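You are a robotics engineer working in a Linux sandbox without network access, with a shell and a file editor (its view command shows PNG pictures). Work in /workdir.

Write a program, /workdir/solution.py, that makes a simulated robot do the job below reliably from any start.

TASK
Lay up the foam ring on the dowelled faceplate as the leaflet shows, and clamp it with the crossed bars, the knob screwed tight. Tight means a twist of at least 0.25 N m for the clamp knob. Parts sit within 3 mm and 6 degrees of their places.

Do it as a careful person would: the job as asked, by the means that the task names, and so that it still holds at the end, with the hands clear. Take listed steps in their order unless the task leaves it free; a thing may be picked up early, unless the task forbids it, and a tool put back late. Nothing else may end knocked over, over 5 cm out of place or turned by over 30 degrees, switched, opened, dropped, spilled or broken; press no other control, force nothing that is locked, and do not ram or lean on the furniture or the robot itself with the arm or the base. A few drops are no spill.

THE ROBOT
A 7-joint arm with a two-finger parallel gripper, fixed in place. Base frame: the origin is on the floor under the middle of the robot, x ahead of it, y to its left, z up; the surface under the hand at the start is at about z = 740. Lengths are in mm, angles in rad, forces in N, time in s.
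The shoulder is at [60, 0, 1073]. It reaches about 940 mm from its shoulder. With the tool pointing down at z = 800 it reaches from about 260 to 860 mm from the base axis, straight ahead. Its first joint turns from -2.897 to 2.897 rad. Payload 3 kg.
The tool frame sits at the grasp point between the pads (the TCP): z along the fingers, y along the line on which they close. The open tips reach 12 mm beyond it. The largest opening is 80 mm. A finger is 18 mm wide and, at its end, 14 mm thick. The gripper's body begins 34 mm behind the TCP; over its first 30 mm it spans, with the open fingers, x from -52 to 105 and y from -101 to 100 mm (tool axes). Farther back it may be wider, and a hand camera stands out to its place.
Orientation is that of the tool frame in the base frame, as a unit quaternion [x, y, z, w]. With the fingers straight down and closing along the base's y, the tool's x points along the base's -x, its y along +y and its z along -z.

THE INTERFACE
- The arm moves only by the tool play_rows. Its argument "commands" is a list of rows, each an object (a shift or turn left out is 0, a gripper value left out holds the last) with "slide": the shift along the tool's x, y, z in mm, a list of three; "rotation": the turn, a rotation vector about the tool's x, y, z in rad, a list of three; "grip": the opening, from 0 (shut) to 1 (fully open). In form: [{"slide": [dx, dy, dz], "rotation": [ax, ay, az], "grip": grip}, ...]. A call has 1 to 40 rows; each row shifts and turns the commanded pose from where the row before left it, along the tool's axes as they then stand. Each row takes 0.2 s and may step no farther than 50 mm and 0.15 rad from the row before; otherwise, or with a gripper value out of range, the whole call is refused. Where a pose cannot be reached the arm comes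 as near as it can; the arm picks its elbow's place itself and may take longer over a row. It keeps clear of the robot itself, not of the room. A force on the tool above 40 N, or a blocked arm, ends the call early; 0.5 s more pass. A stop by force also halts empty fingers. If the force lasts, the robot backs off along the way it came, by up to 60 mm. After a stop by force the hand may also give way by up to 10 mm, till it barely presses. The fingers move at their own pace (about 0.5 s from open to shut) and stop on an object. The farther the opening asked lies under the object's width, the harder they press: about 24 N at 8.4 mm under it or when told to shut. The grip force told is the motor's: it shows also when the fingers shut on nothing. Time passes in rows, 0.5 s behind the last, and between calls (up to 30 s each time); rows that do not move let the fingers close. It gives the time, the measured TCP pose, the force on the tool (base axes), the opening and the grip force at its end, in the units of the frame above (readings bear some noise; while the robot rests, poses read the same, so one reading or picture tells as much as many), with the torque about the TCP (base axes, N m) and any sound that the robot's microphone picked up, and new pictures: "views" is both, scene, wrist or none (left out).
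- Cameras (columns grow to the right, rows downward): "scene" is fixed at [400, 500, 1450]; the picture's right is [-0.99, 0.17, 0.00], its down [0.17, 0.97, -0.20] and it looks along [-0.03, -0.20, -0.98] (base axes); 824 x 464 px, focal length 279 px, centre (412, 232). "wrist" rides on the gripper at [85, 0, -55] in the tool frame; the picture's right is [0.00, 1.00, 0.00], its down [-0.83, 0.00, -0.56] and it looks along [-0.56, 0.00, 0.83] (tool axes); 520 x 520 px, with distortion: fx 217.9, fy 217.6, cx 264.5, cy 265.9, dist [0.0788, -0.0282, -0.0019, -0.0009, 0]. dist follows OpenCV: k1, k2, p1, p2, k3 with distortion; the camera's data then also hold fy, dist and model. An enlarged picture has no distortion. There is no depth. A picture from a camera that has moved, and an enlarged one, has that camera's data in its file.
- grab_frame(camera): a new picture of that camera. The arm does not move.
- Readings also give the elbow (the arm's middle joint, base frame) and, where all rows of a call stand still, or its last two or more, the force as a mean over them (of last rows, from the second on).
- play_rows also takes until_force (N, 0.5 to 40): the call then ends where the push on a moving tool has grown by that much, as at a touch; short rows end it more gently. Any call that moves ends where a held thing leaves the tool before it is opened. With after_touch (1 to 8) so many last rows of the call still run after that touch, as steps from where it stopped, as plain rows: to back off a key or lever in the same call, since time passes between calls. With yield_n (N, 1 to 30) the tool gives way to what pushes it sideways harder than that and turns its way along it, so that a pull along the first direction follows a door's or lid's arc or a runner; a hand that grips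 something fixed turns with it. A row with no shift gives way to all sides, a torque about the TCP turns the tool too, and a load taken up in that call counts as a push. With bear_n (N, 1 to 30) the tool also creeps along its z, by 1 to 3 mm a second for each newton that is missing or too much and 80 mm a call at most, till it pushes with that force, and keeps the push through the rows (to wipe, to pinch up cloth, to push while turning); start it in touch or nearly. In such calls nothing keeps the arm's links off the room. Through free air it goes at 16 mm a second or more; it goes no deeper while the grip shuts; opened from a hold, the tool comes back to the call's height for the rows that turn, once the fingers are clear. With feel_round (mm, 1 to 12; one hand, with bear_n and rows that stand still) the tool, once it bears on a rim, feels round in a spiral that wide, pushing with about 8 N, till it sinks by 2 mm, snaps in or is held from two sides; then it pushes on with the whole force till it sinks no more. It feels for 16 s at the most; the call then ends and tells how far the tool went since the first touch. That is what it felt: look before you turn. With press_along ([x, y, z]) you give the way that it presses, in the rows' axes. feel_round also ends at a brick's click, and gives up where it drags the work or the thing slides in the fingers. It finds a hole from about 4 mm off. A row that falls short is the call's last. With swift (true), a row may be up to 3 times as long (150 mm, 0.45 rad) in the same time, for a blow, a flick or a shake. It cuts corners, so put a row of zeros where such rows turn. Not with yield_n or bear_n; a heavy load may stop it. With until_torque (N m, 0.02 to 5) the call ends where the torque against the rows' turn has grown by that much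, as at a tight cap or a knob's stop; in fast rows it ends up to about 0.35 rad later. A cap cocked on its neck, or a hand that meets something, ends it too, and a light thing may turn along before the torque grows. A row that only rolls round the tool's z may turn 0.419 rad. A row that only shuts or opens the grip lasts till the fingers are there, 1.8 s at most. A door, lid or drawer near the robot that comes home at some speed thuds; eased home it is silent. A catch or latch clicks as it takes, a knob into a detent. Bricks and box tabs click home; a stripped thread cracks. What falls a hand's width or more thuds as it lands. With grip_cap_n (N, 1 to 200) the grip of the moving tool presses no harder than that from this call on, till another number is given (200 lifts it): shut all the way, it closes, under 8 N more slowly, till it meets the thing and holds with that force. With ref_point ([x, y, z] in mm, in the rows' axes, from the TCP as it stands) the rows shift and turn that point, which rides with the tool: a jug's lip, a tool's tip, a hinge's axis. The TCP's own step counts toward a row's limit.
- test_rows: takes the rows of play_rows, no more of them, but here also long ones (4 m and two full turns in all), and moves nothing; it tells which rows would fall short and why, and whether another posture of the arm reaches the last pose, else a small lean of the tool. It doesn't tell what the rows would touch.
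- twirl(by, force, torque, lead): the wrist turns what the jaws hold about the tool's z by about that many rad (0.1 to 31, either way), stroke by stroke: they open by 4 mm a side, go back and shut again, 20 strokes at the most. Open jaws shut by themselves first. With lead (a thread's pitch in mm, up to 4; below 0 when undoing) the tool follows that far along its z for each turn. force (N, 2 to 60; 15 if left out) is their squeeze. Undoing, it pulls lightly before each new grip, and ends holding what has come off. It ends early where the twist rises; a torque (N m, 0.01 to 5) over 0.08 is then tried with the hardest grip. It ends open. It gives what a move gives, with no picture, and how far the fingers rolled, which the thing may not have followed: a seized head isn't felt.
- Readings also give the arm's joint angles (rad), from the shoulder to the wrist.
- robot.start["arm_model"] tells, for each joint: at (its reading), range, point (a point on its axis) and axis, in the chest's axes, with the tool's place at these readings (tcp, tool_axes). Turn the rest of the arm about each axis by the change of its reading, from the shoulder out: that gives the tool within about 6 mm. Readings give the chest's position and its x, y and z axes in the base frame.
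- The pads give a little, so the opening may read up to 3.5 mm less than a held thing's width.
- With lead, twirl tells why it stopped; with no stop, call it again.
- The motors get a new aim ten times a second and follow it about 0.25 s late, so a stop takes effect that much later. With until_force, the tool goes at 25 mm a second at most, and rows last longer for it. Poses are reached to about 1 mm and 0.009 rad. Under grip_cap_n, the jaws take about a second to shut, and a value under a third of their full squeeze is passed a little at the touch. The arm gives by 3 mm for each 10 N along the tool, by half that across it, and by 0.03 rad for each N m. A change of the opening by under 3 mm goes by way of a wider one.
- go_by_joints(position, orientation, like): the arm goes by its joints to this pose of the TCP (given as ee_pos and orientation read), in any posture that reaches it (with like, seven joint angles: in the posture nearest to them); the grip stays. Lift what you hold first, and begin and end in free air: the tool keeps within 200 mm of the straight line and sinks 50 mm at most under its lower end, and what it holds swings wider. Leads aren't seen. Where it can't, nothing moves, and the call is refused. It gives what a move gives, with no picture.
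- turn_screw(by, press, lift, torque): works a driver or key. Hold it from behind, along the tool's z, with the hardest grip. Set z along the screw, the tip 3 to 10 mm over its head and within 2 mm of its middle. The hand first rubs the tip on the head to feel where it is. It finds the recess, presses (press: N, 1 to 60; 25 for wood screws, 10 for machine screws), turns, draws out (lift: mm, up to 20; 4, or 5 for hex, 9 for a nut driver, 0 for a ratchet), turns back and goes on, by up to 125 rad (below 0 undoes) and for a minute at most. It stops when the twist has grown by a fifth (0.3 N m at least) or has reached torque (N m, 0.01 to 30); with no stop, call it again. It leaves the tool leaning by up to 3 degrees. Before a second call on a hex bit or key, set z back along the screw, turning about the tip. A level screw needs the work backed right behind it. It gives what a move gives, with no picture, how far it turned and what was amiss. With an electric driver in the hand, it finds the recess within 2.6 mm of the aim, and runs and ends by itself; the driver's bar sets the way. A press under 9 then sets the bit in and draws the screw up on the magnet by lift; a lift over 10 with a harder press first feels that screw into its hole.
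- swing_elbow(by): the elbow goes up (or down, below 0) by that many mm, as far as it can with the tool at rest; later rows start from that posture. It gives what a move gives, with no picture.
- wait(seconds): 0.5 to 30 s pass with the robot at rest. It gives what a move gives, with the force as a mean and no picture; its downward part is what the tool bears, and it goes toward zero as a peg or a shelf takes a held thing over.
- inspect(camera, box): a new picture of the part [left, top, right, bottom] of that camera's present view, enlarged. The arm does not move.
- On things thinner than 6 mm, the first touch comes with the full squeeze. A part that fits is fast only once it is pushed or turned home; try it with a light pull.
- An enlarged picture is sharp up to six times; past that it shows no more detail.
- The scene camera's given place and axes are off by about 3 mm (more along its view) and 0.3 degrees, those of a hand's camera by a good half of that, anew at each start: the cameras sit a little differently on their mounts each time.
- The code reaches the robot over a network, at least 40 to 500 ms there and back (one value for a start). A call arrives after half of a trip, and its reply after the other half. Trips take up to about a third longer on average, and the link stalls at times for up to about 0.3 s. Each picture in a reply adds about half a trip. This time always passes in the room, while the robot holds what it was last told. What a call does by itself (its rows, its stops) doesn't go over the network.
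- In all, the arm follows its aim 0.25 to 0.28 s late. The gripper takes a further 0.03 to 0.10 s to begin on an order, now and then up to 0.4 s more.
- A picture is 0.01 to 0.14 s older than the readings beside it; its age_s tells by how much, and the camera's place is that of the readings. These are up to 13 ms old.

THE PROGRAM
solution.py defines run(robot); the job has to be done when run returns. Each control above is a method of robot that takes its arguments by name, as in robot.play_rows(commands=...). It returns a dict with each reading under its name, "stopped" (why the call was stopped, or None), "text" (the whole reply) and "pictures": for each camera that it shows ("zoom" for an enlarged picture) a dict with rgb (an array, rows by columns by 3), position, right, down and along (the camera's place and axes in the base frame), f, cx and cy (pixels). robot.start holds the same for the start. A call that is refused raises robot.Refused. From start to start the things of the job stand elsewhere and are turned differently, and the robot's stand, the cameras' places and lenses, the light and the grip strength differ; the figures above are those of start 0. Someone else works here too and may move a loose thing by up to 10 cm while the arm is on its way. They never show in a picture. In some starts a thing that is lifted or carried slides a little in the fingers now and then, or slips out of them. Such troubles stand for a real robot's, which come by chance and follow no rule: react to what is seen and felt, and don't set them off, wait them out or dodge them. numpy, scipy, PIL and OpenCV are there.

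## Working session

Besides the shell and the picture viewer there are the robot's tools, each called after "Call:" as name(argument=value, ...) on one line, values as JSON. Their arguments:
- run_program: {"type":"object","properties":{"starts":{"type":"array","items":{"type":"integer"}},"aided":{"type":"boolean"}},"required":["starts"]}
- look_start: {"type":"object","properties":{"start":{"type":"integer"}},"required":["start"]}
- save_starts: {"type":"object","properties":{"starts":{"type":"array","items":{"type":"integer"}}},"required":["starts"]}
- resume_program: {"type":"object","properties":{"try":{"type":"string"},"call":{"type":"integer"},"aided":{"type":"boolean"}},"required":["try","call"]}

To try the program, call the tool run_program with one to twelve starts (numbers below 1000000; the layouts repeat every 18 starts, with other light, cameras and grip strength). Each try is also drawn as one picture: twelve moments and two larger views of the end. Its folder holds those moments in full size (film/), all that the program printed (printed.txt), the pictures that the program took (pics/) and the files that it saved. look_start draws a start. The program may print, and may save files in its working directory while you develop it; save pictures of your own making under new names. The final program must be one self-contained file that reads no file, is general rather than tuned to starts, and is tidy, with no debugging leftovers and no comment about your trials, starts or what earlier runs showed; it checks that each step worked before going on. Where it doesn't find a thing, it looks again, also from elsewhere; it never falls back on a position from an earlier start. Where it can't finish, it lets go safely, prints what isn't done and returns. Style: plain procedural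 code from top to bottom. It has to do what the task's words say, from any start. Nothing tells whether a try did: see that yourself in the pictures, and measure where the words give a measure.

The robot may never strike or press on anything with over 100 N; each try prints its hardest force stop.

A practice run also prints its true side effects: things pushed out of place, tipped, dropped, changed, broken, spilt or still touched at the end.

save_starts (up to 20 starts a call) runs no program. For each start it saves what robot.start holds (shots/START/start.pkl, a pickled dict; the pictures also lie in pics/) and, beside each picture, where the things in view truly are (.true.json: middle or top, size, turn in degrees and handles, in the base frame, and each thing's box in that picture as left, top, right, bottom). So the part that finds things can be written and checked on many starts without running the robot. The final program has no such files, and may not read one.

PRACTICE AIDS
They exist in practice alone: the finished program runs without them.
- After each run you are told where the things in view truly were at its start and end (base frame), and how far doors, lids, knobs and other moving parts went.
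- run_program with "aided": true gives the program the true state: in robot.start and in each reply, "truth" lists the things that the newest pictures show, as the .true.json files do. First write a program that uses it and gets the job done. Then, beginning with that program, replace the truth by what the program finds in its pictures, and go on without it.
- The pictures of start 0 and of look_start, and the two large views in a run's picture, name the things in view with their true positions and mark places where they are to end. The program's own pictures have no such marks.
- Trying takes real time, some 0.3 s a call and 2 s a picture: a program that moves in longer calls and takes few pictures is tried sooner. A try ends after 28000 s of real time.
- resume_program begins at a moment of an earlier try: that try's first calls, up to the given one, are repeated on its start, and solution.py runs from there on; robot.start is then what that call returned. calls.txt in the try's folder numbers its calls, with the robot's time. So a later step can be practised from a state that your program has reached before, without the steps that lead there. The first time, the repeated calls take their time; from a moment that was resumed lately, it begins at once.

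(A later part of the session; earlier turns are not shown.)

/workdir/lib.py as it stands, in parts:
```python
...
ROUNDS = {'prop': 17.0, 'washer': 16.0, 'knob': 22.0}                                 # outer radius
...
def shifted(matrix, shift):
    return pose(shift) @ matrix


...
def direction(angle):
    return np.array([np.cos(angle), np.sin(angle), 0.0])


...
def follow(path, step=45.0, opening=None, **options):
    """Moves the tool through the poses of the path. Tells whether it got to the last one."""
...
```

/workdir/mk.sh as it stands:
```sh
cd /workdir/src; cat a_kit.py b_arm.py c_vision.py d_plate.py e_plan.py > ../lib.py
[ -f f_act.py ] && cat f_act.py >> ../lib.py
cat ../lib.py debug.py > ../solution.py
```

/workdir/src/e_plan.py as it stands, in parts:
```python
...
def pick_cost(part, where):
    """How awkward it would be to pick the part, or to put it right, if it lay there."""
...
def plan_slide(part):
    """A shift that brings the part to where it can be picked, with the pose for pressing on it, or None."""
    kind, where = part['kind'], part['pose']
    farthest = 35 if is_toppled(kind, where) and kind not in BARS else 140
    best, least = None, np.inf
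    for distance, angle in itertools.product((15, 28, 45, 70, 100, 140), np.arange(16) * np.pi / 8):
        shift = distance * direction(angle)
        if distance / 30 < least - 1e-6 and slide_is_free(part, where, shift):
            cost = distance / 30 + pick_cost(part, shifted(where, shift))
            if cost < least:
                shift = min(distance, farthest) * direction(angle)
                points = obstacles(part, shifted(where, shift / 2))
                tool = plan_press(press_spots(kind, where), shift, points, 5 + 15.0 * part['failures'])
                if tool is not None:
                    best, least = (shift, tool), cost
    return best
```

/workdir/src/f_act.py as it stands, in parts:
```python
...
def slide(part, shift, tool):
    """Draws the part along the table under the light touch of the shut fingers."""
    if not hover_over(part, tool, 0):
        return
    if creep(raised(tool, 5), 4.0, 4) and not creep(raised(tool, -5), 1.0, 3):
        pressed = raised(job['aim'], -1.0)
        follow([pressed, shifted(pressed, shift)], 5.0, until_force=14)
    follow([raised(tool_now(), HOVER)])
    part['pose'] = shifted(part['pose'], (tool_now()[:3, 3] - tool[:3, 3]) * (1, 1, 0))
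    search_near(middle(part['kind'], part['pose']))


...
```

View /workdir/pics/v.png

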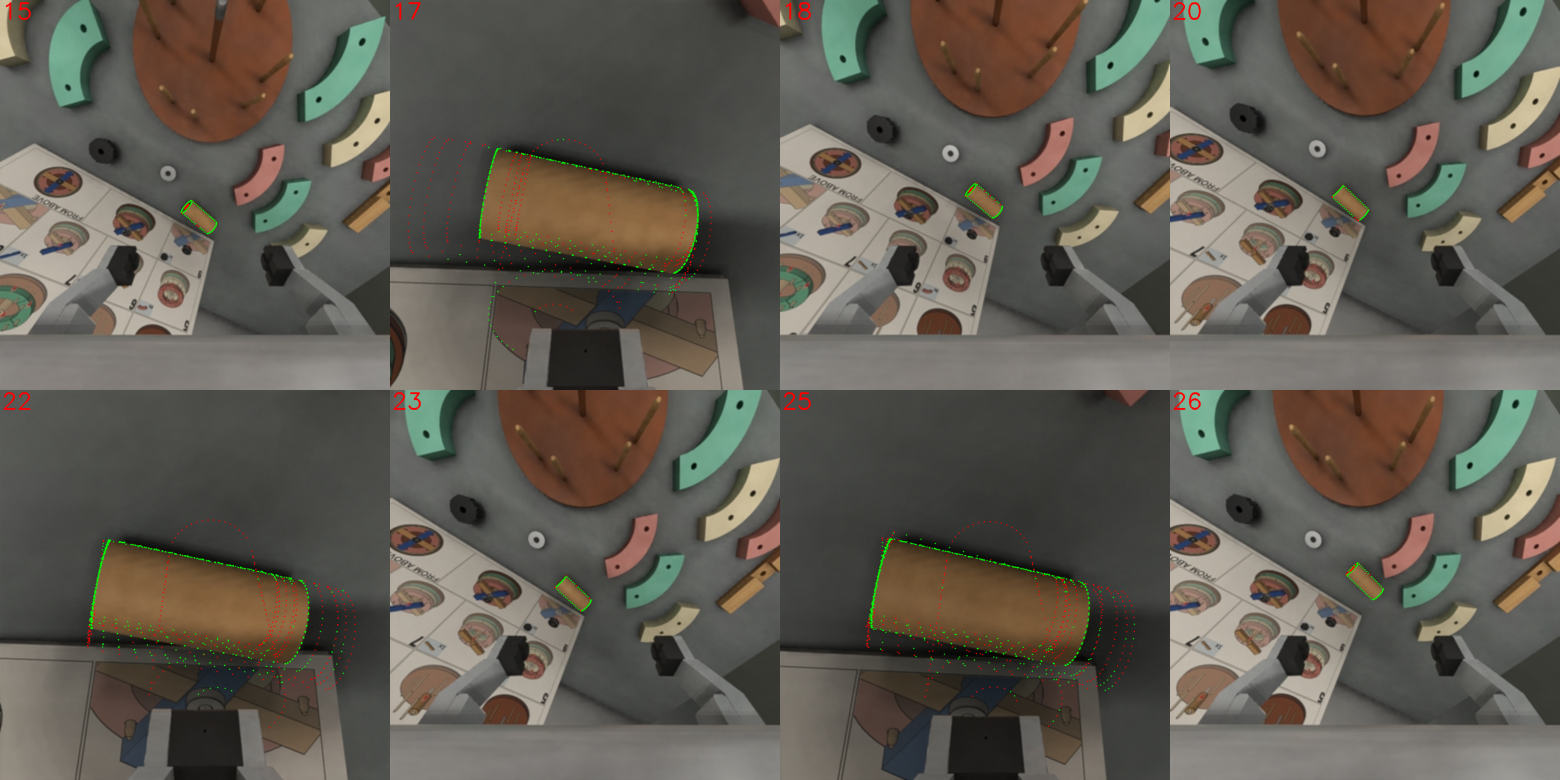

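```bash
cd /workdir; python3 - <<'EOF'
p='src/e_plan.py'; s=open(p).read()
s=s.replace('''    """A shift that brings the part to where it can be picked, with the pose for pressing on it, or None."""''','''    """A shift that brings the part to where it can be picked, with the pose for pressing on it, or None.

    A round part on its side is rolled rather than dragged along its axis."""''')
s=s.replace('''            cost = distance / 30 + pick_cost(part, shifted(where, shift))
''','''            dragged = abs(direction(angle) @ where[:3, 2]) * (kind in ROUNDS)
            cost = distance / 30 + 2 * dragged + pick_cost(part, shifted(where, shift))
''')
open(p,'w').write(s)
p='src/f_act.py'; s=open(p).read()
s=s.replace("follow([pressed, shifted(pressed, shift)], 5.0, until_force=14)","follow([pressed, shifted(pressed, shift)], 3.5, until_force=14)")
open(p,'w').write(s)
EOF
grep -H "seen_on_seat knob" runs/03[3-8]*/log.txt | cut -c1-170;  grep -c twirl runs/03[38]*/log.txt
```

```text
runs/033_start109/log.txt: 406  813.0   fit seen_on_seat knob met 0.76 [ 0.34  0.64 -0.21] [-0.97  0.15  0.  ] at [360.83 445.58 894.5 ]
runs/033_start110/log.txt: 395  781.5   fit seen_on_seat knob met 0.76 [-0.08 -0.47 -0.51] [ 0.54 -0.29 -0.  ] at [ 515.98 -148.75  894.05]
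runs/033_start111/log.txt: 471  997.2   fit seen_on_seat knob met 0.87 [-0.02  0.68 -0.22] [-0.73  0.15 -0.  ] at [368.99 310.88 894.63]
runs/033_start112/log.txt: 416  935.5   fit seen_on_seat knob met 0.67 [-0.84  0.13 -0.7 ] [ 0.05 -0.96  0.01] at [469.57 260.84 893.54]
runs/033_start113/log.txt: 409  802.6   fit seen_on_seat knob met 0.81 [-0.59  0.62 -1.21] [0.14 0.01 0.  ] at [470.56 211.22 893.07]
runs/033_start114/log.txt: 571 1104.7   fit seen_on_seat knob met 0.82 [ 0.64  0.52 -0.73] [ 0.38 -0.38  0.  ] at [ 445.   -147.08  893.46]
runs/033_start115/log.txt: 408  838.6   fit seen_on_seat knob met 0.80 [-0.61  0.08 -0.55] [ 0.5  -0.54  0.  ] at [419.84 260.19 893.44]
runs/036_start0/log.txt: 587 1454.8   fit seen_on_seat knob met 0.92 [-0.49  0.34 -0.15] [-0.65  0.02 -0.  ] at [420.84 259.92 894.37]
runs/036_start13/log.txt: 650 1500.0   fit seen_on_seat knob met 0.82 [ 0.67  0.42 -0.61] [-0.43  0.93 -0.  ] at [360.53 375.98 893.9 ]
runs/036_start6/log.txt: 665 1516.1   fit seen_on_seat knob met 0.84 [ 1.09  0.62 -0.89] [-1.01  0.74  0.  ] at [ 444.86 -146.91  893.1 ]
runs/038_start117/log.txt: 462  892.9   fit seen_on_seat knob met 0.81 [ 0.03  0.63 -0.75] [-0.92  1.11 -0.  ] at [502.3  304.08 894.1 ]
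runs/038_start118/log.txt: 404  784.1   fit seen_on_seat knob met 0.78 [-0.03  0.91 -1.3 ] [-0.42  0.27 -0.  ] at [431.52 376.31 892.66]
runs/038_start119/log.txt: 411  879.1   fit seen_on_seat knob met 0.89 [ 0.45 -0.29 -0.09] [ 0.65  0.13 -0.  ] at [ 481.75 -112.28  894.04]
runs/038_start120/log.txt: 393  742.9   fit seen_on_seat knob met 0.86 [-0.95 -1.   -0.93] [ 0.65 -0.92 -0.  ] at [ 309.33 -419.79  893.76]
runs/038_start121/log.txt: 456  902.9   fit seen_on_seat knob met 0.85 [-0.43 -1.07 -0.4 ] [ 1.05 -0.36 -0.  ] at [362.15 374.67 893.49]
runs/038_start122/log.txt: 432  850.5   fit seen_on_seat knob met 0.86 [-0.99 -0.51 -0.95] [ 0.27 -0.62  0.  ] at [421.57 260.81 893.16]
runs/038_start123/log.txt: 536 1155.8   fit seen_on_seat knob met 0.77 [-1.22  0.31 -0.45] [ 0.05 -0.08 -0.  ] at [419.64 259.54 893.85]
runs/038_start124/log.txt: 482 1246.6   fit seen_on_seat knob met 0.82 [-0.7   0.6  -0.87] [-0.04 -0.09 -0.  ] at [550.8  -43.57 893.84]
runs/038_start125/log.txt: 422  886.3   fit seen_on_seat knob met 0.85 [-0.04  0.29 -0.34] [-0.39  0.38 -0.  ] at [431.79 304.46 894.28]
runs/033_start108/log.txt:0
runs/033_start109/log.txt:3
runs/033_start110/log.txt:3
runs/033_start111/log.txt:3
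runs/033_start112/log.txt:3
runs/033_start113/log.txt:3
runs/033_start114/log.txt:3
runs/033_start115/log.txt:3
runs/033_start116/log.txt:0
runs/038_start117/log.txt:3
runs/038_start118/log.txt:3
runs/038_start119/log.txt:3
runs/038_start120/log.txt:3
runs/038_start121/log.txt:3
runs/038_start122/log.txt:3
runs/038_start123/log.txt:4
runs/038_start124/log.txt:3
runs/038_start125/log.txt:3
```

```bash
cd /workdir; sh mk.sh; cp lib.py solution.py; python3 lint.py; cp -r src src_bak9; cp solution.py final_v1.py; grep -nE "open\(|pickle|_say|truth|import " solution.py; awk 'length>120' solution.py | wc -l; md5sum solution.py
```

```text
unused []
1788 lines
10:import itertools
12:import cv2
13:import numpy as np
14:from scipy import ndimage
15:from scipy.spatial import KDTree
16:from scipy.spatial.transform import Rotation
0
5af6597ece72b1d193ffb0bd42464694  solution.py
```

Call:
run_program(starts=[126,127,128,129,130,131,132,133,134,135,136,137])

```text
start 126: the program ran to its end; ended at 558 s after 277 calls; force stops 0; side effects: none; picture: runs/039_start126/film.png
truly, at the start (base frame, mm): green foam segment middle [352.0, 443.0, 752.0], turned 0.0 degrees; green foam segment middle [553.0, 540.0, 752.0], turned -1.0 degrees; green foam segment middle [310.0, -194.0, 752.0], turned 85.0 degrees; green foam segment middle [538.0, 75.0, 752.0], turned -179.0 degrees; cream foam segment middle [350.0, 530.0, 752.0], turned 2.0 degrees; cream foam segment middle [559.0, 643.0, 752.0], turned -13.0 degrees; cream foam segment middle [361.0, 90.0, 752.0], turned 179.0 degrees; cream foam segment middle [535.0, -10.0, 752.0], turned 179.0 degrees; pink foam segment middle [367.0, 639.0, 752.0], turned -17.0 degrees; pink foam segment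 middle [530.0, 436.0, 752.0], turned 3.0 degrees; pink foam segment middle [369.0, -9.0, 752.0], turned 176.0 degrees; pink foam segment middle [449.0, -88.0, 752.0], turned 178.0 degrees; centre prop middle [673.0, 355.0, 777.0], turned -169.0 degrees; plain clamp bar middle [414.0, 787.0, 750.0], turned -176.0 degrees; blue clamp bar middle [573.0, -245.0, 750.0], turned -82.0 degrees; thick washer middle [584.0, 148.0, 745.0], turned -115.0 degrees
truly, at the end (base frame, mm): green foam segment middle [365.0, 206.0, 774.0], turned 135.0 degrees; green foam segment middle [474.0, 205.0, 774.0], turned -135.0 degrees; green foam segment middle [475.0, 315.0, 774.0], turned -45.0 degrees; green foam segment middle [365.0, 315.0, 774.0], turned 45.0 degrees; cream foam segment middle [350.0, 530.0, 752.0], turned 2.0 degrees; cream foam segment middle [345.0, 260.0, 800.0], turned 89.0 degrees; cream foam segment middle [420.0, 335.0, 820.0], turned 0.0 degrees; cream foam segment middle [535.0, -10.0, 752.0], turned 179.0 degrees; pink foam segment middle [367.0, 639.0, 752.0], turned -17.0 degrees; pink foam segment middle [530.0, 436.0, 752.0], turned 3.0 degrees; pink foam segment middle [369.0, -9.0, 752.0], turned 176.0 degrees; pink foam segment middle [449.0, -88.0, 752.0], turned 178.0 degrees; centre prop middle [420.0, 260.0, 799.0], turned -79.0 degrees; plain clamp bar middle [414.0, 787.0, 750.0], turned -176.0 degrees; thick washer middle [584.0, 148.0, 745.0], turned -115.0 degrees; clamp knob middle [583.0, 245.0, 754.0], turned 99.0 degrees
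Not done: cream, cream, cream, pink, pink, pink, pink, plain, blue, washer, knob

start 127: the program ran to its end; ended at 860 s after 413 calls; force stops 0; side effects: none; picture: runs/039_start127/film.png
truly, at the start (base frame, mm): green foam segment middle [172.0, 521.0, 752.0], turned 57.0 degrees; green foam segment middle [265.0, 745.0, 752.0], turned 41.0 degrees; green foam segment middle [573.0, 154.0, 752.0], turned -138.0 degrees; green foam segment middle [581.0, 400.0, 752.0], turned -136.0 degrees; cream foam segment middle [120.0, 608.0, 752.0], turned 44.0 degrees; cream foam segment middle [149.0, 790.0, 752.0], turned -112.0 degrees; cream foam segment middle [445.0, 279.0, 752.0], turned -144.0 degrees; cream foam segment middle [684.0, 342.0, 752.0], turned 74.0 degrees; pink foam segment middle [27.0, 639.0, 752.0], turned 50.0 degrees; pink foam segment middle [323.0, 658.0, 752.0], turned 48.0 degrees; pink foam segment middle [495.0, 198.0, 752.0], turned -135.0 degrees; pink foam segment middle [797.0, 113.0, 752.0], turned 43.0 degrees; centre prop middle [494.0, 631.0, 777.0], turned 64.0 degrees; plain clamp bar middle [-75.0, 762.0, 750.0], turned -71.0 degrees; blue clamp bar middle [682.0, 152.0, 750.0], turned 45.0 degrees; thick washer middle [449.0, 581.0, 745.0], turned -96.0 degrees
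truly, at the end (base frame, mm): green foam segment middle [361.0, 369.0, 774.0], turned 180.0 degrees; green foam segment middle [361.0, 522.0, 774.0], turned 0.0 degrees; green foam segment middle [437.0, 446.0, 774.0], turned -90.0 degrees; green foam segment middle [284.0, 445.0, 774.0], turned 90.0 degrees; cream foam segment middle [414.0, 393.0, 799.0], turned -135.0 degrees; cream foam segment middle [308.0, 498.0, 799.0], turned 45.0 degrees; cream foam segment middle [307.0, 392.0, 799.0], turned 135.0 degrees; cream foam segment middle [414.0, 499.0, 799.0], turned -45.0 degrees; pink foam segment middle [287.0, 445.0, 824.0], turned 90.0 degrees; pink foam segment middle [361.0, 519.0, 824.0], turned 0.0 degrees; pink foam segment middle [434.0, 445.0, 824.0], turned -90.0 degrees; pink foam segment middle [361.0, 372.0, 824.0], turned 180.0 degrees; plain clamp bar middle [361.0, 445.0, 847.0], turned -45.0 degrees; blue clamp bar middle [360.0, 446.0, 847.0], turned 45.0 degrees; thick washer middle [361.0, 445.0, 862.0], turned 130.0 degrees; clamp knob middle [361.0, 445.0, 881.0], turned 54.0 degrees
The ring is laid up and clamped tight.

start 128: the program ran to its end; ended at 942 s after 453 calls; force stops 0; side effects: none; picture: runs/039_start128/film.png
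truly, at the start (base frame, mm): green foam segment middle [598.0, 43.0, 752.0], turned -47.0 degrees; green foam segment middle [800.0, -58.0, 752.0], turned -46.0 degrees; green foam segment middle [235.0, -383.0, 752.0], turned 134.0 degrees; green foam segment middle [454.0, -353.0, 752.0], turned 134.0 degrees; cream foam segment middle [655.0, 124.0, 752.0], turned -44.0 degrees; cream foam segment middle [846.0, 30.0, 752.0], turned 140.0 degrees; cream foam segment middle [340.0, -221.0, 752.0], turned 132.0 degrees; cream foam segment middle [397.0, -418.0, 752.0], turned 135.0 degrees; pink foam segment middle [884.0, 257.0, 752.0], turned 140.0 degrees; pink foam segment middle [729.0, -125.0, 752.0], turned -47.0 degrees; pink foam segment middle [277.0, -288.0, 752.0], turned 136.0 degrees; pink foam segment middle [341.0, -620.0, 752.0], turned 19.0 degrees; centre prop middle [671.0, -286.0, 777.0], turned -141.0 degrees; plain clamp bar middle [842.0, 139.0, 750.0], turned -44.0 degrees; blue clamp bar middle [111.0, -474.0, 750.0], turned 95.0 degrees; thick washer middle [486.0, -531.0, 745.0], turned 17.0 degrees
truly, at the end (base frame, mm): green foam segment middle [439.0, -149.0, 774.0], turned 90.0 degrees; green foam segment middle [516.0, -71.0, 774.0], turned 0.0 degrees; green foam segment middle [516.0, -225.0, 774.0], turned 180.0 degrees; green foam segment middle [593.0, -149.0, 774.0], turned -90.0 degrees; cream foam segment middle [463.0, -201.0, 799.0], turned 136.0 degrees; cream foam segment middle [569.0, -96.0, 799.0], turned -45.0 degrees; cream foam segment middle [463.0, -96.0, 799.0], turned 45.0 degrees; cream foam segment middle [569.0, -201.0, 799.0], turned -135.0 degrees; pink foam segment middle [589.0, -148.0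, 824.0], turned -90.0 degrees; pink foam segment middle [516.0, -75.0, 824.0], turned 0.0 degrees; pink foam segment middle [516.0, -221.0, 824.0], turned -180.0 degrees; pink foam segment middle [443.0, -148.0, 824.0], turned 90.0 degrees; centre prop middle [517.0, -148.0, 799.0], turned -94.0 degrees; plain clamp bar middle [517.0, -148.0, 847.0], turned -135.0 degrees; blue clamp bar middle [516.0, -148.0, 847.0], turned -45.0 degrees; thick washer middle [516.0, -149.0, 862.0], turned 61.0 degrees
The ring is laid up and clamped tight.

start 129: the program ran to its end; ended at 922 s after 448 calls; force stops 0; side effects: none; picture: runs/039_start129/film.png
truly, at the start (base frame, mm): green foam segment middle [295.0, 503.0, 752.0], turned -2.0 degrees; green foam segment middle [480.0, 577.0, 752.0], turned 1.0 degrees; green foam segment middle [393.0, -212.0, 752.0], turned 155.0 degrees; green foam segment middle [519.0, 126.0, 752.0], turned 178.0 degrees; cream foam segment middle [292.0, 618.0, 752.0], turned -19.0 degrees; cream foam segment middle [485.0, 662.0, 752.0], turned -2.0 degrees; cream foam segment middle [315.0, 136.0, 752.0], turned -174.0 degrees; cream foam segment middle [525.0, 35.0, 752.0], turned 0.0 degrees; pink foam segment middle [343.0, 819.0, 752.0], turned 2.0 degrees; pink foam segment middle [496.0, 487.0, 752.0], turned -5.0 degrees; pink foam segment middle [308.0, 17.0, 752.0], turned 158.0 degrees; pink foam segment middle [537.0, -50.0, 752.0], turned -174.0 degrees; centre prop middle [605.0, 492.0, 777.0], turned -3.0 degrees; plain clamp bar middle [473.0, 727.0, 750.0], turned -1.0 degrees; blue clamp bar middle [336.0, -113.0, 750.0], turned 0.0 degrees; thick washer middle [575.0, 381.0, 745.0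], turned -171.0 degrees
truly, at the end (base frame, mm): green foam segment middle [425.0, 255.0, 774.0], turned -135.0 degrees; green foam segment middle [315.0, 365.0, 774.0], turned 45.0 degrees; green foam segment middle [424.0, 365.0, 774.0], turned -45.0 degrees; green foam segment middle [316.0, 256.0, 774.0], turned 135.0 degrees; cream foam segment middle [445.0, 310.0, 799.0], turned -90.0 degrees; cream foam segment middle [295.0, 310.0, 799.0], turned 90.0 degrees; cream foam segment middle [370.0, 385.0, 799.0], turned 0.0 degrees; cream foam segment middle [370.0, 235.0, 799.0], turned -179.0 degrees; pink foam segment middle [318.0, 362.0, 824.0], turned 45.0 degrees; pink foam segment middle [318.0, 258.0, 824.0], turned 135.0 degrees; pink foam segment middle [422.0, 258.0, 824.0], turned -135.0 degrees; pink foam segment middle [421.0, 362.0, 824.0], turned -45.0 degrees; centre prop middle [370.0, 311.0, 799.0], turned 87.0 degrees; plain clamp bar middle [370.0, 309.0, 847.0], turned -90.0 degrees; blue clamp bar middle [370.0, 310.0, 847.0], turned 0.0 degrees; thick washer middle [370.0, 310.0, 862.0], turned -81.0 degrees
The ring is laid up and clamped tight.

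start 130: the program ran to its end; ended at 1079 s after 455 calls; force stops 0; side effects: none; picture: runs/039_start130/film.png
truly, at the start (base frame, mm): green foam segment middle [399.0, 451.0, 752.0], turned -3.0 degrees; green foam segment middle [650.0, 545.0, 752.0], turned 13.0 degrees; green foam segment middle [400.0, -94.0, 752.0], turned -179.0 degrees; green foam segment middle [590.0, 42.0, 752.0], turned 178.0 degrees; cream foam segment middle [417.0, 538.0, 752.0], turned 0.0 degrees; cream foam segment middle [656.0, 651.0, 752.0], turned -4.0 degrees; cream foam segment middle [392.0, 83.0, 752.0], turned 178.0 degrees; cream foam segment middle [589.0, -41.0, 752.0], turned 178.0 degrees; pink foam segment middle [455.0, 636.0, 752.0], turned 5.0 degrees; pink foam segment middle [585.0, 433.0, 752.0], turned 3.0 degrees; pink foam segment middle [415.0, -13.0, 752.0], turned -177.0 degrees; pink foam segment middle [595.0, -172.0, 752.0], turned -95.0 degrees; centre prop middle [661.0, 237.0, 777.0], turned -92.0 degrees; plain clamp bar middle [421.0, 726.0, 750.0], turned -166.0 degrees; blue clamp bar middle [425.0, -240.0, 750.0], turned 75.0 degrees; thick washer middle [712.0, 93.0, 745.0], turned -18.0 degrees
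truly, at the end (base frame, mm): green foam segment middle [415.0, 205.0, 774.0], turned 135.0 degrees; green foam segment middle [416.0, 315.0, 774.0], turned 45.0 degrees; green foam segment middle [525.0, 314.0, 774.0], turned -45.0 degrees; green foam segment middle [524.0, 206.0, 774.0], turned -135.0 degrees; cream foam segment middle [470.0, 335.0, 799.0], turned 0.0 degrees; cream foam segment middle [544.0, 260.0, 799.0], turned -90.0 degrees; cream foam segment middle [395.0, 260.0, 799.0], turned 90.0 degrees; cream foam segment middle [470.0, 185.0, 799.0], turned -180.0 degrees; pink foam segment middle [418.0, 208.0, 824.0], turned 135.0 degrees; pink foam segment middle [418.0, 312.0, 824.0], turned 45.0 degrees; pink foam segment middle [522.0, 208.0, 824.0], turned -135.0 degrees; pink foam segment middle [522.0, 312.0, 824.0], turned -45.0 degrees; centre prop middle [471.0, 261.0, 799.0], turned -46.0 degrees; plain clamp bar middle [470.0, 260.0, 847.0], turned 90.0 degrees; blue clamp bar middle [470.0, 260.0, 847.0], turned 0.0 degrees; thick washer middle [470.0, 259.0, 862.0], turned 73.0 degrees
The ring is laid up and clamped tight.

start 131: the program ran to its end; ended at 908 s after 443 calls; force stops 0; side effects: none; picture: runs/039_start131/film.png
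truly, at the start (base frame, mm): green foam segment middle [413.0, 376.0, 752.0], turned 0.0 degrees; green foam segment middle [594.0, 497.0, 752.0], turned 0.0 degrees; green foam segment middle [479.0, -168.0, 752.0], turned 15.0 degrees; green foam segment middle [591.0, 24.0, 752.0], turned 180.0 degrees; cream foam segment middle [402.0, 491.0, 752.0], turned -174.0 degrees; cream foam segment middle [653.0, 588.0, 752.0], turned 6.0 degrees; cream foam segment middle [395.0, 29.0, 752.0], turned 179.0 degrees; cream foam segment middle [588.0, -65.0, 752.0], turned 177.0 degrees; pink foam segment middle [460.0, 727.0, 752.0], turned -161.0 degrees; pink foam segment middle [582.0, 401.0, 752.0], turned -3.0 degrees; pink foam segment middle [415.0, -59.0, 752.0], turned 175.0 degrees; pink foam segment middle [755.0, -73.0, 752.0], turned 17.0 degrees; centre prop middle [703.0, 213.0, 777.0], turned 162.0 degrees; plain clamp bar middle [419.0, 633.0, 750.0], turned 4.0 degrees; blue clamp bar middle [528.0, -285.0, 750.0], turned 163.0 degrees; thick washer middle [711.0, 105.0, 745.0], turned -112.0 degrees
truly, at the end (base frame, mm): green foam segment middle [416.0, 264.0, 774.0], turned 45.0 degrees; green foam segment middle [524.0, 155.0, 774.0], turned -135.0 degrees; green foam segment middle [416.0, 155.0, 774.0], turned 135.0 degrees; green foam segment middle [524.0, 265.0, 774.0], turned -45.0 degrees; cream foam segment middle [470.0, 286.0, 799.0], turned 0.0 degrees; cream foam segment middle [395.0, 210.0, 799.0], turned 90.0 degrees; cream foam segment middle [545.0, 210.0, 799.0], turned -90.0 degrees; cream foam segment middle [470.0, 135.0, 799.0], turned 180.0 degrees; pink foam segment middle [418.0, 262.0, 824.0], turned 45.0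 degrees; pink foam segment middle [522.0, 262.0, 824.0], turned -45.0 degrees; pink foam segment middle [522.0, 158.0, 824.0], turned -135.0 degrees; pink foam segment middle [418.0, 158.0, 824.0], turned 135.0 degrees; centre prop middle [470.0, 210.0, 799.0], turned -109.0 degrees; plain clamp bar middle [470.0, 211.0, 847.0], turned 90.0 degrees; blue clamp bar middle [469.0, 211.0, 847.0], turned -180.0 degrees; thick washer middle [470.0, 211.0, 862.0], turned -67.0 degrees
The ring is laid up and clamped tight.

start 132: the program ran to its end; ended at 1260 s after 592 calls; force stops 0; side effects: none; picture: runs/039_start132/film.png
truly, at the start (base frame, mm): green foam segment middle [525.0, 28.0, 752.0], turned -54.0 degrees; green foam segment middle [889.0, 153.0, 752.0], turned 162.0 degrees; green foam segment middle [200.0, -440.0, 752.0], turned -41.0 degrees; green foam segment middle [409.0, -384.0, 752.0], turned 133.0 degrees; cream foam segment middle [587.0, 92.0, 752.0], turned -43.0 degrees; cream foam segment middle [693.0, -22.0, 752.0], turned -138.0 degrees; cream foam segment middle [248.0, -217.0, 752.0], turned 150.0 degrees; cream foam segment middle [322.0, -424.0, 752.0], turned 143.0 degrees; pink foam segment middle [647.0, 149.0, 752.0], turned -45.0 degrees; pink foam segment middle [730.0, -131.0, 752.0], turned -150.0 degrees; pink foam segment middle [95.0, -304.0, 752.0], turned 41.0 degrees; pink foam segment middle [422.0, -581.0, 752.0], turned 54.0 degrees; centre prop middle [542.0, -306.0, 777.0], turned 137.0 degrees; plain clamp bar middle [771.0, 131.0, 750.0], turned -43.0 degrees; blue clamp bar middle [74.0, -511.0, 750.0], turned 169.0 degrees; thick washer middle [619.0, -242.0, 745.0],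 turned -20.0 degrees
truly, at the end (base frame, mm): green foam segment middle [522.0, -148.0, 774.0], turned -90.0 degrees; green foam segment middle [369.0, -148.0, 774.0], turned 90.0 degrees; green foam segment middle [446.0, -225.0, 774.0], turned 180.0 degrees; green foam segment middle [446.0, -70.0, 774.0], turned 0.0 degrees; cream foam segment middle [393.0, -95.0, 799.0], turned 45.0 degrees; cream foam segment middle [393.0, -202.0, 799.0], turned 135.0 degrees; cream foam segment middle [499.0, -202.0, 799.0], turned -135.0 degrees; cream foam segment middle [498.0, -95.0, 799.0], turned -45.0 degrees; pink foam segment middle [519.0, -148.0, 824.0], turned -90.0 degrees; pink foam segment middle [446.0, -221.0, 824.0], turned -179.0 degrees; pink foam segment middle [446.0, -75.0, 824.0], turned 0.0 degrees; pink foam segment middle [372.0, -148.0, 824.0], turned 90.0 degrees; plain clamp bar middle [446.0, -148.0, 847.0], turned -135.0 degrees; blue clamp bar middle [445.0, -149.0, 847.0], turned 135.0 degrees; thick washer middle [445.0, -147.0, 862.0], turned -20.0 degrees; clamp knob middle [446.0, -148.0, 881.0], turned -58.0 degrees
The ring is laid up and clamped tight.

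start 133: the program ran to its end; ended at 816 s after 456 calls; force stops 0; side effects: none; picture: runs/039_start133/film.png
truly, at the start (base frame, mm): green foam segment middle [326.0, 443.0, 752.0], turned 3.0 degrees; green foam segment middle [592.0, 545.0, 752.0], turned -16.0 degrees; green foam segment middle [363.0, -106.0, 752.0], turned 174.0 degrees; green foam segment middle [536.0, 78.0, 752.0], turned 173.0 degrees; cream foam segment middle [343.0, 530.0, 752.0], turned -1.0 degrees; cream foam segment middle [533.0, 694.0, 752.0], turned -10.0 degrees; cream foam segment middle [329.0, 77.0, 752.0], turned 180.0 degrees; cream foam segment middle [553.0, -12.0, 752.0], turned -177.0 degrees; pink foam segment middle [335.0, 643.0, 752.0], turned -30.0 degrees; pink foam segment middle [519.0, 440.0, 752.0], turned -7.0 degrees; pink foam segment middle [310.0, -9.0, 752.0], turned 2.0 degrees; pink foam segment middle [560.0, -134.0, 752.0], turned -160.0 degrees; centre prop middle [578.0, 233.0, 777.0], turned 5.0 degrees; plain clamp bar middle [360.0, 793.0, 750.0], turned -174.0 degrees; blue clamp bar middle [400.0, -248.0, 750.0], turned -10.0 degrees; thick washer middle [575.0, 299.0, 745.0], turned 86.0 degrees
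truly, at the end (base frame, mm): green foam segment middle [365.0, 314.0, 774.0], turned 45.0 degrees; green foam segment middle [475.0, 315.0, 774.0], turned -45.0 degrees; green foam segment middle [474.0, 205.0, 774.0], turned -135.0 degrees; green foam segment middle [365.0, 205.0, 774.0], turned 135.0 degrees; cream foam segment middle [345.0, 260.0, 799.0], turned 90.0 degrees; cream foam segment middle [420.0, 185.0, 799.0], turned 180.0 degrees; cream foam segment middle [495.0, 260.0, 799.0], turned -90.0 degrees; cream foam segment middle [420.0, 335.0, 799.0], turned 0.0 degrees; pink foam segment middle [472.0, 312.0, 824.0], turned -45.0 degrees; pink foam segment middle [368.0, 311.0, 824.0], turned 45.0 degrees; pink foam segment middle [369.0, 208.0, 824.0], turned 135.0 degrees; pink foam segment middle [472.0, 208.0, 824.0], turned -135.0 degrees; centre prop middle [420.0, 260.0, 799.0], turned 50.0 degrees; plain clamp bar middle [420.0, 261.0, 847.0], turned 90.0 degrees; blue clamp bar middle [421.0, 260.0, 847.0], turned 0.0 degrees; thick washer middle [419.0, 260.0, 862.0], turned -47.0 degrees
Not done: knob

start 134: the program ran to its end; ended at 790 s after 385 calls; force stops 0; side effects: none; picture: runs/039_start134/film.png
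truly, at the start (base frame, mm): green foam segment middle [366.0, 483.0, 752.0], turned -3.0 degrees; green foam segment middle [560.0, 585.0, 752.0], turned 4.0 degrees; green foam segment middle [312.0, -139.0, 752.0], turned 114.0 degrees; green foam segment middle [514.0, 126.0, 752.0], turned 175.0 degrees; cream foam segment middle [350.0, 580.0, 752.0], turned 2.0 degrees; cream foam segment middle [570.0, 680.0, 752.0], turned 2.0 degrees; cream foam segment middle [325.0, 126.0, 752.0], turned -177.0 degrees; cream foam segment middle [553.0, 31.0, 752.0], turned -177.0 degrees; pink foam segment middle [346.0, 668.0, 752.0], turned -3.0 degrees; pink foam segment middle [551.0, 486.0, 752.0], turned 4.0 degrees; pink foam segment middle [325.0, 17.0, 752.0], turned -170.0 degrees; pink foam segment middle [581.0, -60.0, 752.0], turned -172.0 degrees; centre prop middle [590.0, 333.0, 777.0], turned -64.0 degrees; plain clamp bar middle [454.0, 788.0, 750.0], turned -13.0 degrees; blue clamp bar middle [460.0, -213.0, 750.0], turned -64.0 degrees; thick washer middle [640.0, 128.0, 745.0], turned 84.0 degrees
truly, at the end (base frame, mm): green foam segment middle [366.0, 255.0, 774.0], turned 135.0 degrees; green foam segment middle [365.0, 365.0, 774.0], turned 45.0 degrees; green foam segment middle [475.0, 255.0, 774.0], turned -135.0 degrees; green foam segment middle [475.0, 364.0, 774.0], turned -45.0 degrees; cream foam segment middle [420.0, 385.0, 799.0], turned -1.0 degrees; cream foam segment middle [495.0, 310.0, 799.0], turned -91.0 degrees; cream foam segment middle [345.0, 310.0, 799.0], turned 90.0 degrees; cream foam segment middle [420.0, 234.0, 799.0], turned -180.0 degrees; pink foam segment middle [368.0, 258.0, 824.0], turned 135.0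 degrees; pink foam segment middle [368.0, 362.0, 824.0], turned 45.0 degrees; pink foam segment middle [472.0, 258.0, 824.0], turned -135.0 degrees; pink foam segment middle [472.0, 361.0, 824.0], turned -45.0 degrees; centre prop middle [420.0, 309.0, 799.0], turned -19.0 degrees; plain clamp bar middle [420.0, 309.0, 847.0], turned -90.0 degrees; blue clamp bar middle [420.0, 309.0, 847.0], turned 180.0 degrees; thick washer middle [420.0, 309.0, 862.0], turned 174.0 degrees
The ring is laid up and clamped tight.

start 135: the program ran to its end; ended at 828 s after 427 calls; force stops 0; side effects: none; picture: runs/039_start135/film.png
truly, at the start (base frame, mm): green foam segment middle [327.0, 391.0, 752.0], turned 53.0 degrees; green foam segment middle [391.0, 578.0, 752.0], turned 43.0 degrees; green foam segment middle [736.0, -31.0, 752.0], turned -145.0 degrees; green foam segment middle [718.0, 251.0, 752.0], turned -136.0 degrees; cream foam segment middle [252.0, 468.0, 752.0], turned 51.0 degrees; cream foam segment middle [375.0, 685.0, 752.0], turned -132.0 degrees; cream foam segment middle [584.0, 139.0, 752.0], turned -136.0 degrees; cream foam segment middle [793.0, 189.0, 752.0], turned -128.0 degrees; pink foam segment middle [92.0, 666.0, 752.0], turned -165.0 degrees; pink foam segment middle [463.0, 517.0, 752.0], turned 57.0 degrees; pink foam segment middle [657.0, 75.0, 752.0], turned -132.0 degrees; pink foam segment middle [870.0, 107.0, 752.0], turned -115.0 degrees; centre prop middle [636.0, 472.0, 777.0], turned -124.0 degrees; plain clamp bar middle [222.0, 636.0, 750.0], turned 42.0 degrees; blue clamp bar middle [920.0, -38.0, 750.0], turned 73.0 degrees; thick washer middle [553.0, 583.0, 745.0], turned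 36.0 degrees
truly, at the end (base frame, mm): green foam segment middle [425.0, 304.0, 774.0], turned 90.0 degrees; green foam segment middle [579.0, 304.0, 774.0], turned -90.0 degrees; green foam segment middle [503.0, 381.0, 774.0], turned 0.0 degrees; green foam segment middle [502.0, 227.0, 774.0], turned 180.0 degrees; cream foam segment middle [449.0, 357.0, 799.0], turned 45.0 degrees; cream foam segment middle [449.0, 251.0, 799.0], turned 136.0 degrees; cream foam segment middle [555.0, 251.0, 799.0], turned -135.0 degrees; cream foam segment middle [556.0, 357.0, 799.0], turned -45.0 degrees; pink foam segment middle [502.0, 378.0, 824.0], turned 0.0 degrees; pink foam segment middle [429.0, 304.0, 824.0], turned 90.0 degrees; pink foam segment middle [502.0, 231.0, 824.0], turned 180.0 degrees; pink foam segment middle [575.0, 304.0, 824.0], turned -90.0 degrees; centre prop middle [502.0, 303.0, 799.0], turned -80.0 degrees; plain clamp bar middle [502.0, 303.0, 847.0], turned 135.0 degrees; blue clamp bar middle [502.0, 304.0, 847.0], turned 45.0 degrees; thick washer middle [502.0, 303.0, 862.0], turned 81.0 degrees
The ring is laid up and clamped tight.

start 136: the program ran to its end; ended at 980 s after 436 calls; force stops 0; side effects: none; picture: runs/039_start136/film.png
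truly, at the start (base frame, mm): green foam segment middle [248.0, 460.0, 752.0], turned 47.0 degrees; green foam segment middle [321.0, 648.0, 752.0], turned 43.0 degrees; green foam segment middle [654.0, 53.0, 752.0], turned -124.0 degrees; green foam segment middle [671.0, 348.0, 752.0], turned 52.0 degrees; cream foam segment middle [158.0, 532.0, 752.0], turned 41.0 degrees; cream foam segment middle [266.0, 714.0, 752.0], turned 43.0 degrees; cream foam segment middle [547.0, 222.0, 752.0], turned -135.0 degrees; cream foam segment middle [742.0, 269.0, 752.0], turned -131.0 degrees; pink foam segment middle [21.0, 606.0, 752.0], turned -49.0 degrees; pink foam segment middle [370.0, 576.0, 752.0], turned 49.0 degrees; pink foam segment middle [571.0, 136.0, 752.0], turned -134.0 degrees; pink foam segment middle [746.0, -45.0, 752.0], turned 62.0 degrees; centre prop middle [413.0, 722.0, 777.0], turned 83.0 degrees; plain clamp bar middle [93.0, 740.0, 750.0], turned 95.0 degrees; blue clamp bar middle [880.0, 138.0, 750.0], turned -5.0 degrees; thick washer middle [534.0, 561.0, 745.0], turned 37.0 degrees
truly, at the end (base frame, mm): green foam segment middle [431.0, 452.0, 774.0], turned 0.0 degrees; green foam segment middle [509.0, 375.0, 774.0], turned -90.0 degrees; green foam segment middle [431.0, 297.0, 774.0], turned -180.0 degrees; green foam segment middle [354.0, 375.0, 774.0], turned 90.0 degrees; cream foam segment middle [379.0, 322.0, 799.0], turned 135.0 degrees; cream foam segment middle [379.0, 427.0, 799.0], turned 45.0 degrees; cream foam segment middle [485.0, 428.0, 799.0], turned -45.0 degrees; cream foam segment middle [484.0, 322.0, 799.0], turned -135.0 degrees; pink foam segment middle [505.0, 374.0, 824.0], turned -90.0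 degrees; pink foam segment middle [358.0, 375.0, 824.0], turned 90.0 degrees; pink foam segment middle [431.0, 301.0, 824.0], turned -180.0 degrees; pink foam segment middle [431.0, 447.0, 824.0], turned 0.0 degrees; centre prop middle [432.0, 375.0, 799.0], turned 171.0 degrees; plain clamp bar middle [431.0, 375.0, 847.0], turned 135.0 degrees; blue clamp bar middle [432.0, 374.0, 847.0], turned -135.0 degrees; thick washer middle [431.0, 374.0, 862.0], turned 84.0 degrees
The ring is laid up and clamped tight.

start 137: the program ran to its end; ended at 856 s after 421 calls; force stops 0; side effects: none; picture: runs/039_start137/film.png
truly, at the start (base frame, mm): green foam segment middle [561.0, 49.0, 752.0], turned -48.0 degrees; green foam segment middle [754.0, -2.0, 752.0], turned -47.0 degrees; green foam segment middle [181.0, -314.0, 752.0], turned 136.0 degrees; green foam segment middle [458.0, -333.0, 752.0], turned 135.0 degrees; cream foam segment middle [636.0, 128.0, 752.0], turned -42.0 degrees; cream foam segment middle [845.0, 40.0, 752.0], turned -51.0 degrees; cream foam segment middle [317.0, -199.0, 752.0], turned 141.0 degrees; cream foam segment middle [371.0, -385.0, 752.0], turned 134.0 degrees; pink foam segment middle [679.0, 210.0, 752.0], turned -40.0 degrees; pink foam segment middle [699.0, -82.0, 752.0], turned -46.0 degrees; pink foam segment middle [247.0, -259.0, 752.0], turned 138.0 degrees; pink foam segment middle [309.0, -435.0, 752.0], turned 138.0 degrees; centre prop middle [627.0, -197.0, 777.0], turned -17.0 degrees; plain clamp bar middle [892.0, 156.0, 750.0], turned 107.0 degrees; blue clamp bar middle [135.0, -476.0, 750.0], turned 24.0 degrees; thick washer middle [554.0, -318.0, 745.0], turned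 -137.0 degrees
truly, at the end (base frame, mm): green foam segment middle [403.0, -113.0, 774.0], turned 90.0 degrees; green foam segment middle [481.0, -35.0, 774.0], turned 0.0 degrees; green foam segment middle [480.0, -190.0, 774.0], turned -180.0 degrees; green foam segment middle [558.0, -113.0, 774.0], turned -90.0 degrees; cream foam segment middle [534.0, -60.0, 799.0], turned -45.0 degrees; cream foam segment middle [427.0, -166.0, 799.0], turned 135.0 degrees; cream foam segment middle [534.0, -165.0, 799.0], turned -135.0 degrees; cream foam segment middle [428.0, -60.0, 799.0], turned 45.0 degrees; pink foam segment middle [407.0, -113.0, 824.0], turned 90.0 degrees; pink foam segment middle [481.0, -40.0, 824.0], turned 0.0 degrees; pink foam segment middle [481.0, -185.0, 824.0], turned -180.0 degrees; pink foam segment middle [554.0, -113.0, 824.0], turned -90.0 degrees; centre prop middle [481.0, -112.0, 799.0], turned -106.0 degrees; plain clamp bar middle [481.0, -114.0, 847.0], turned 45.0 degrees; blue clamp bar middle [480.0, -113.0, 847.0], turned -45.0 degrees; thick washer middle [481.0, -114.0, 862.0], turned 177.0 degrees
The ring is laid up and clamped tight.
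```

```bash
cd /workdir; ls runs/039_start133 runs/039_start133/pics | tail -32; tail -75 runs/039_start133/calls.txt | tr '\n' ';'
```

```text
423_zoom.json
423_zoom.png
428_zoom.json
428_zoom.png
431_zoom.json
431_zoom.png
440_zoom.json
440_zoom.png
442_zoom.json
442_zoom.png
448_zoom.json
448_zoom.png
451_zoom.json
451_zoom.png
463_zoom.json
463_zoom.png
465_zoom.json
465_zoom.png
471_zoom.json
471_zoom.png
474_zoom.json
474_zoom.png
483_zoom.json
483_zoom.png
485_zoom.json
485_zoom.png
490_zoom.json
490_zoom.png
493_zoom.json
493_zoom.png
503_zoom.json
503_zoom.png
382 674.9 s play_rows;383 675.1 s inspect;384 676.7 s play_rows;385 681.1 s play_rows;386 681.2 s inspect;387 683.2 s play_rows;388 684.3 s play_rows;389 685.1 s play_rows;390 686.9 s play_rows;391 691.8 s play_rows;392 693.1 s play_rows;393 694.1 s play_rows;394 695.4 s play_rows;395 695.5 s inspect;396 700.8 s play_rows;397 700.9 s inspect;398 703.0 s play_rows;399 705.0 s play_rows;400 706.1 s play_rows;401 707.1 s play_rows;402 707.2 s inspect;403 708.8 s play_rows;404 713.3 s play_rows;405 713.4 s inspect;406 715.4 s play_rows;407 716.4 s play_rows;408 717.2 s play_rows;409 718.1 s play_rows;410 719.9 s play_rows;411 723.3 s play_rows;412 724.3 s play_rows;413 726.4 s play_rows;414 727.5 s play_rows;415 728.5 s play_rows;416 729.8 s play_rows;417 729.9 s inspect;418 738.1 s play_rows;419 738.2 s inspect;420 740.2 s play_rows;421 742.2 s play_rows;422 743.5 s play_rows;423 744.5 s play_rows;424 744.7 s inspect;425 746.4 s play_rows;426 751.9 s play_rows;427 752.0 s inspect;428 754.0 s play_rows;429 755.0 s play_rows;430 755.9 s play_rows;431 757.9 s play_rows;432 760.5 s play_rows;433 761.9 s play_rows;434 762.9 s play_rows;435 764.1 s play_rows;436 764.3 s inspect;437 768.1 s play_rows;438 768.2 s inspect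;439 770.1 s play_rows;440 772.1 s play_rows;441 773.4 s play_rows;442 774.9 s play_rows;443 775.0 s inspect;444 776.7 s play_rows;445 779.7 s play_rows;446 779.8 s inspect;447 781.9 s play_rows;448 782.9 s play_rows;449 783.7 s play_rows;450 786.5 s play_rows;451 811.6 s twirl;452 812.6 s play_rows;453 813.6 s play_rows;454 814.8 s play_rows;455 815.0 s inspect;456 816.1 s play_rows;
```

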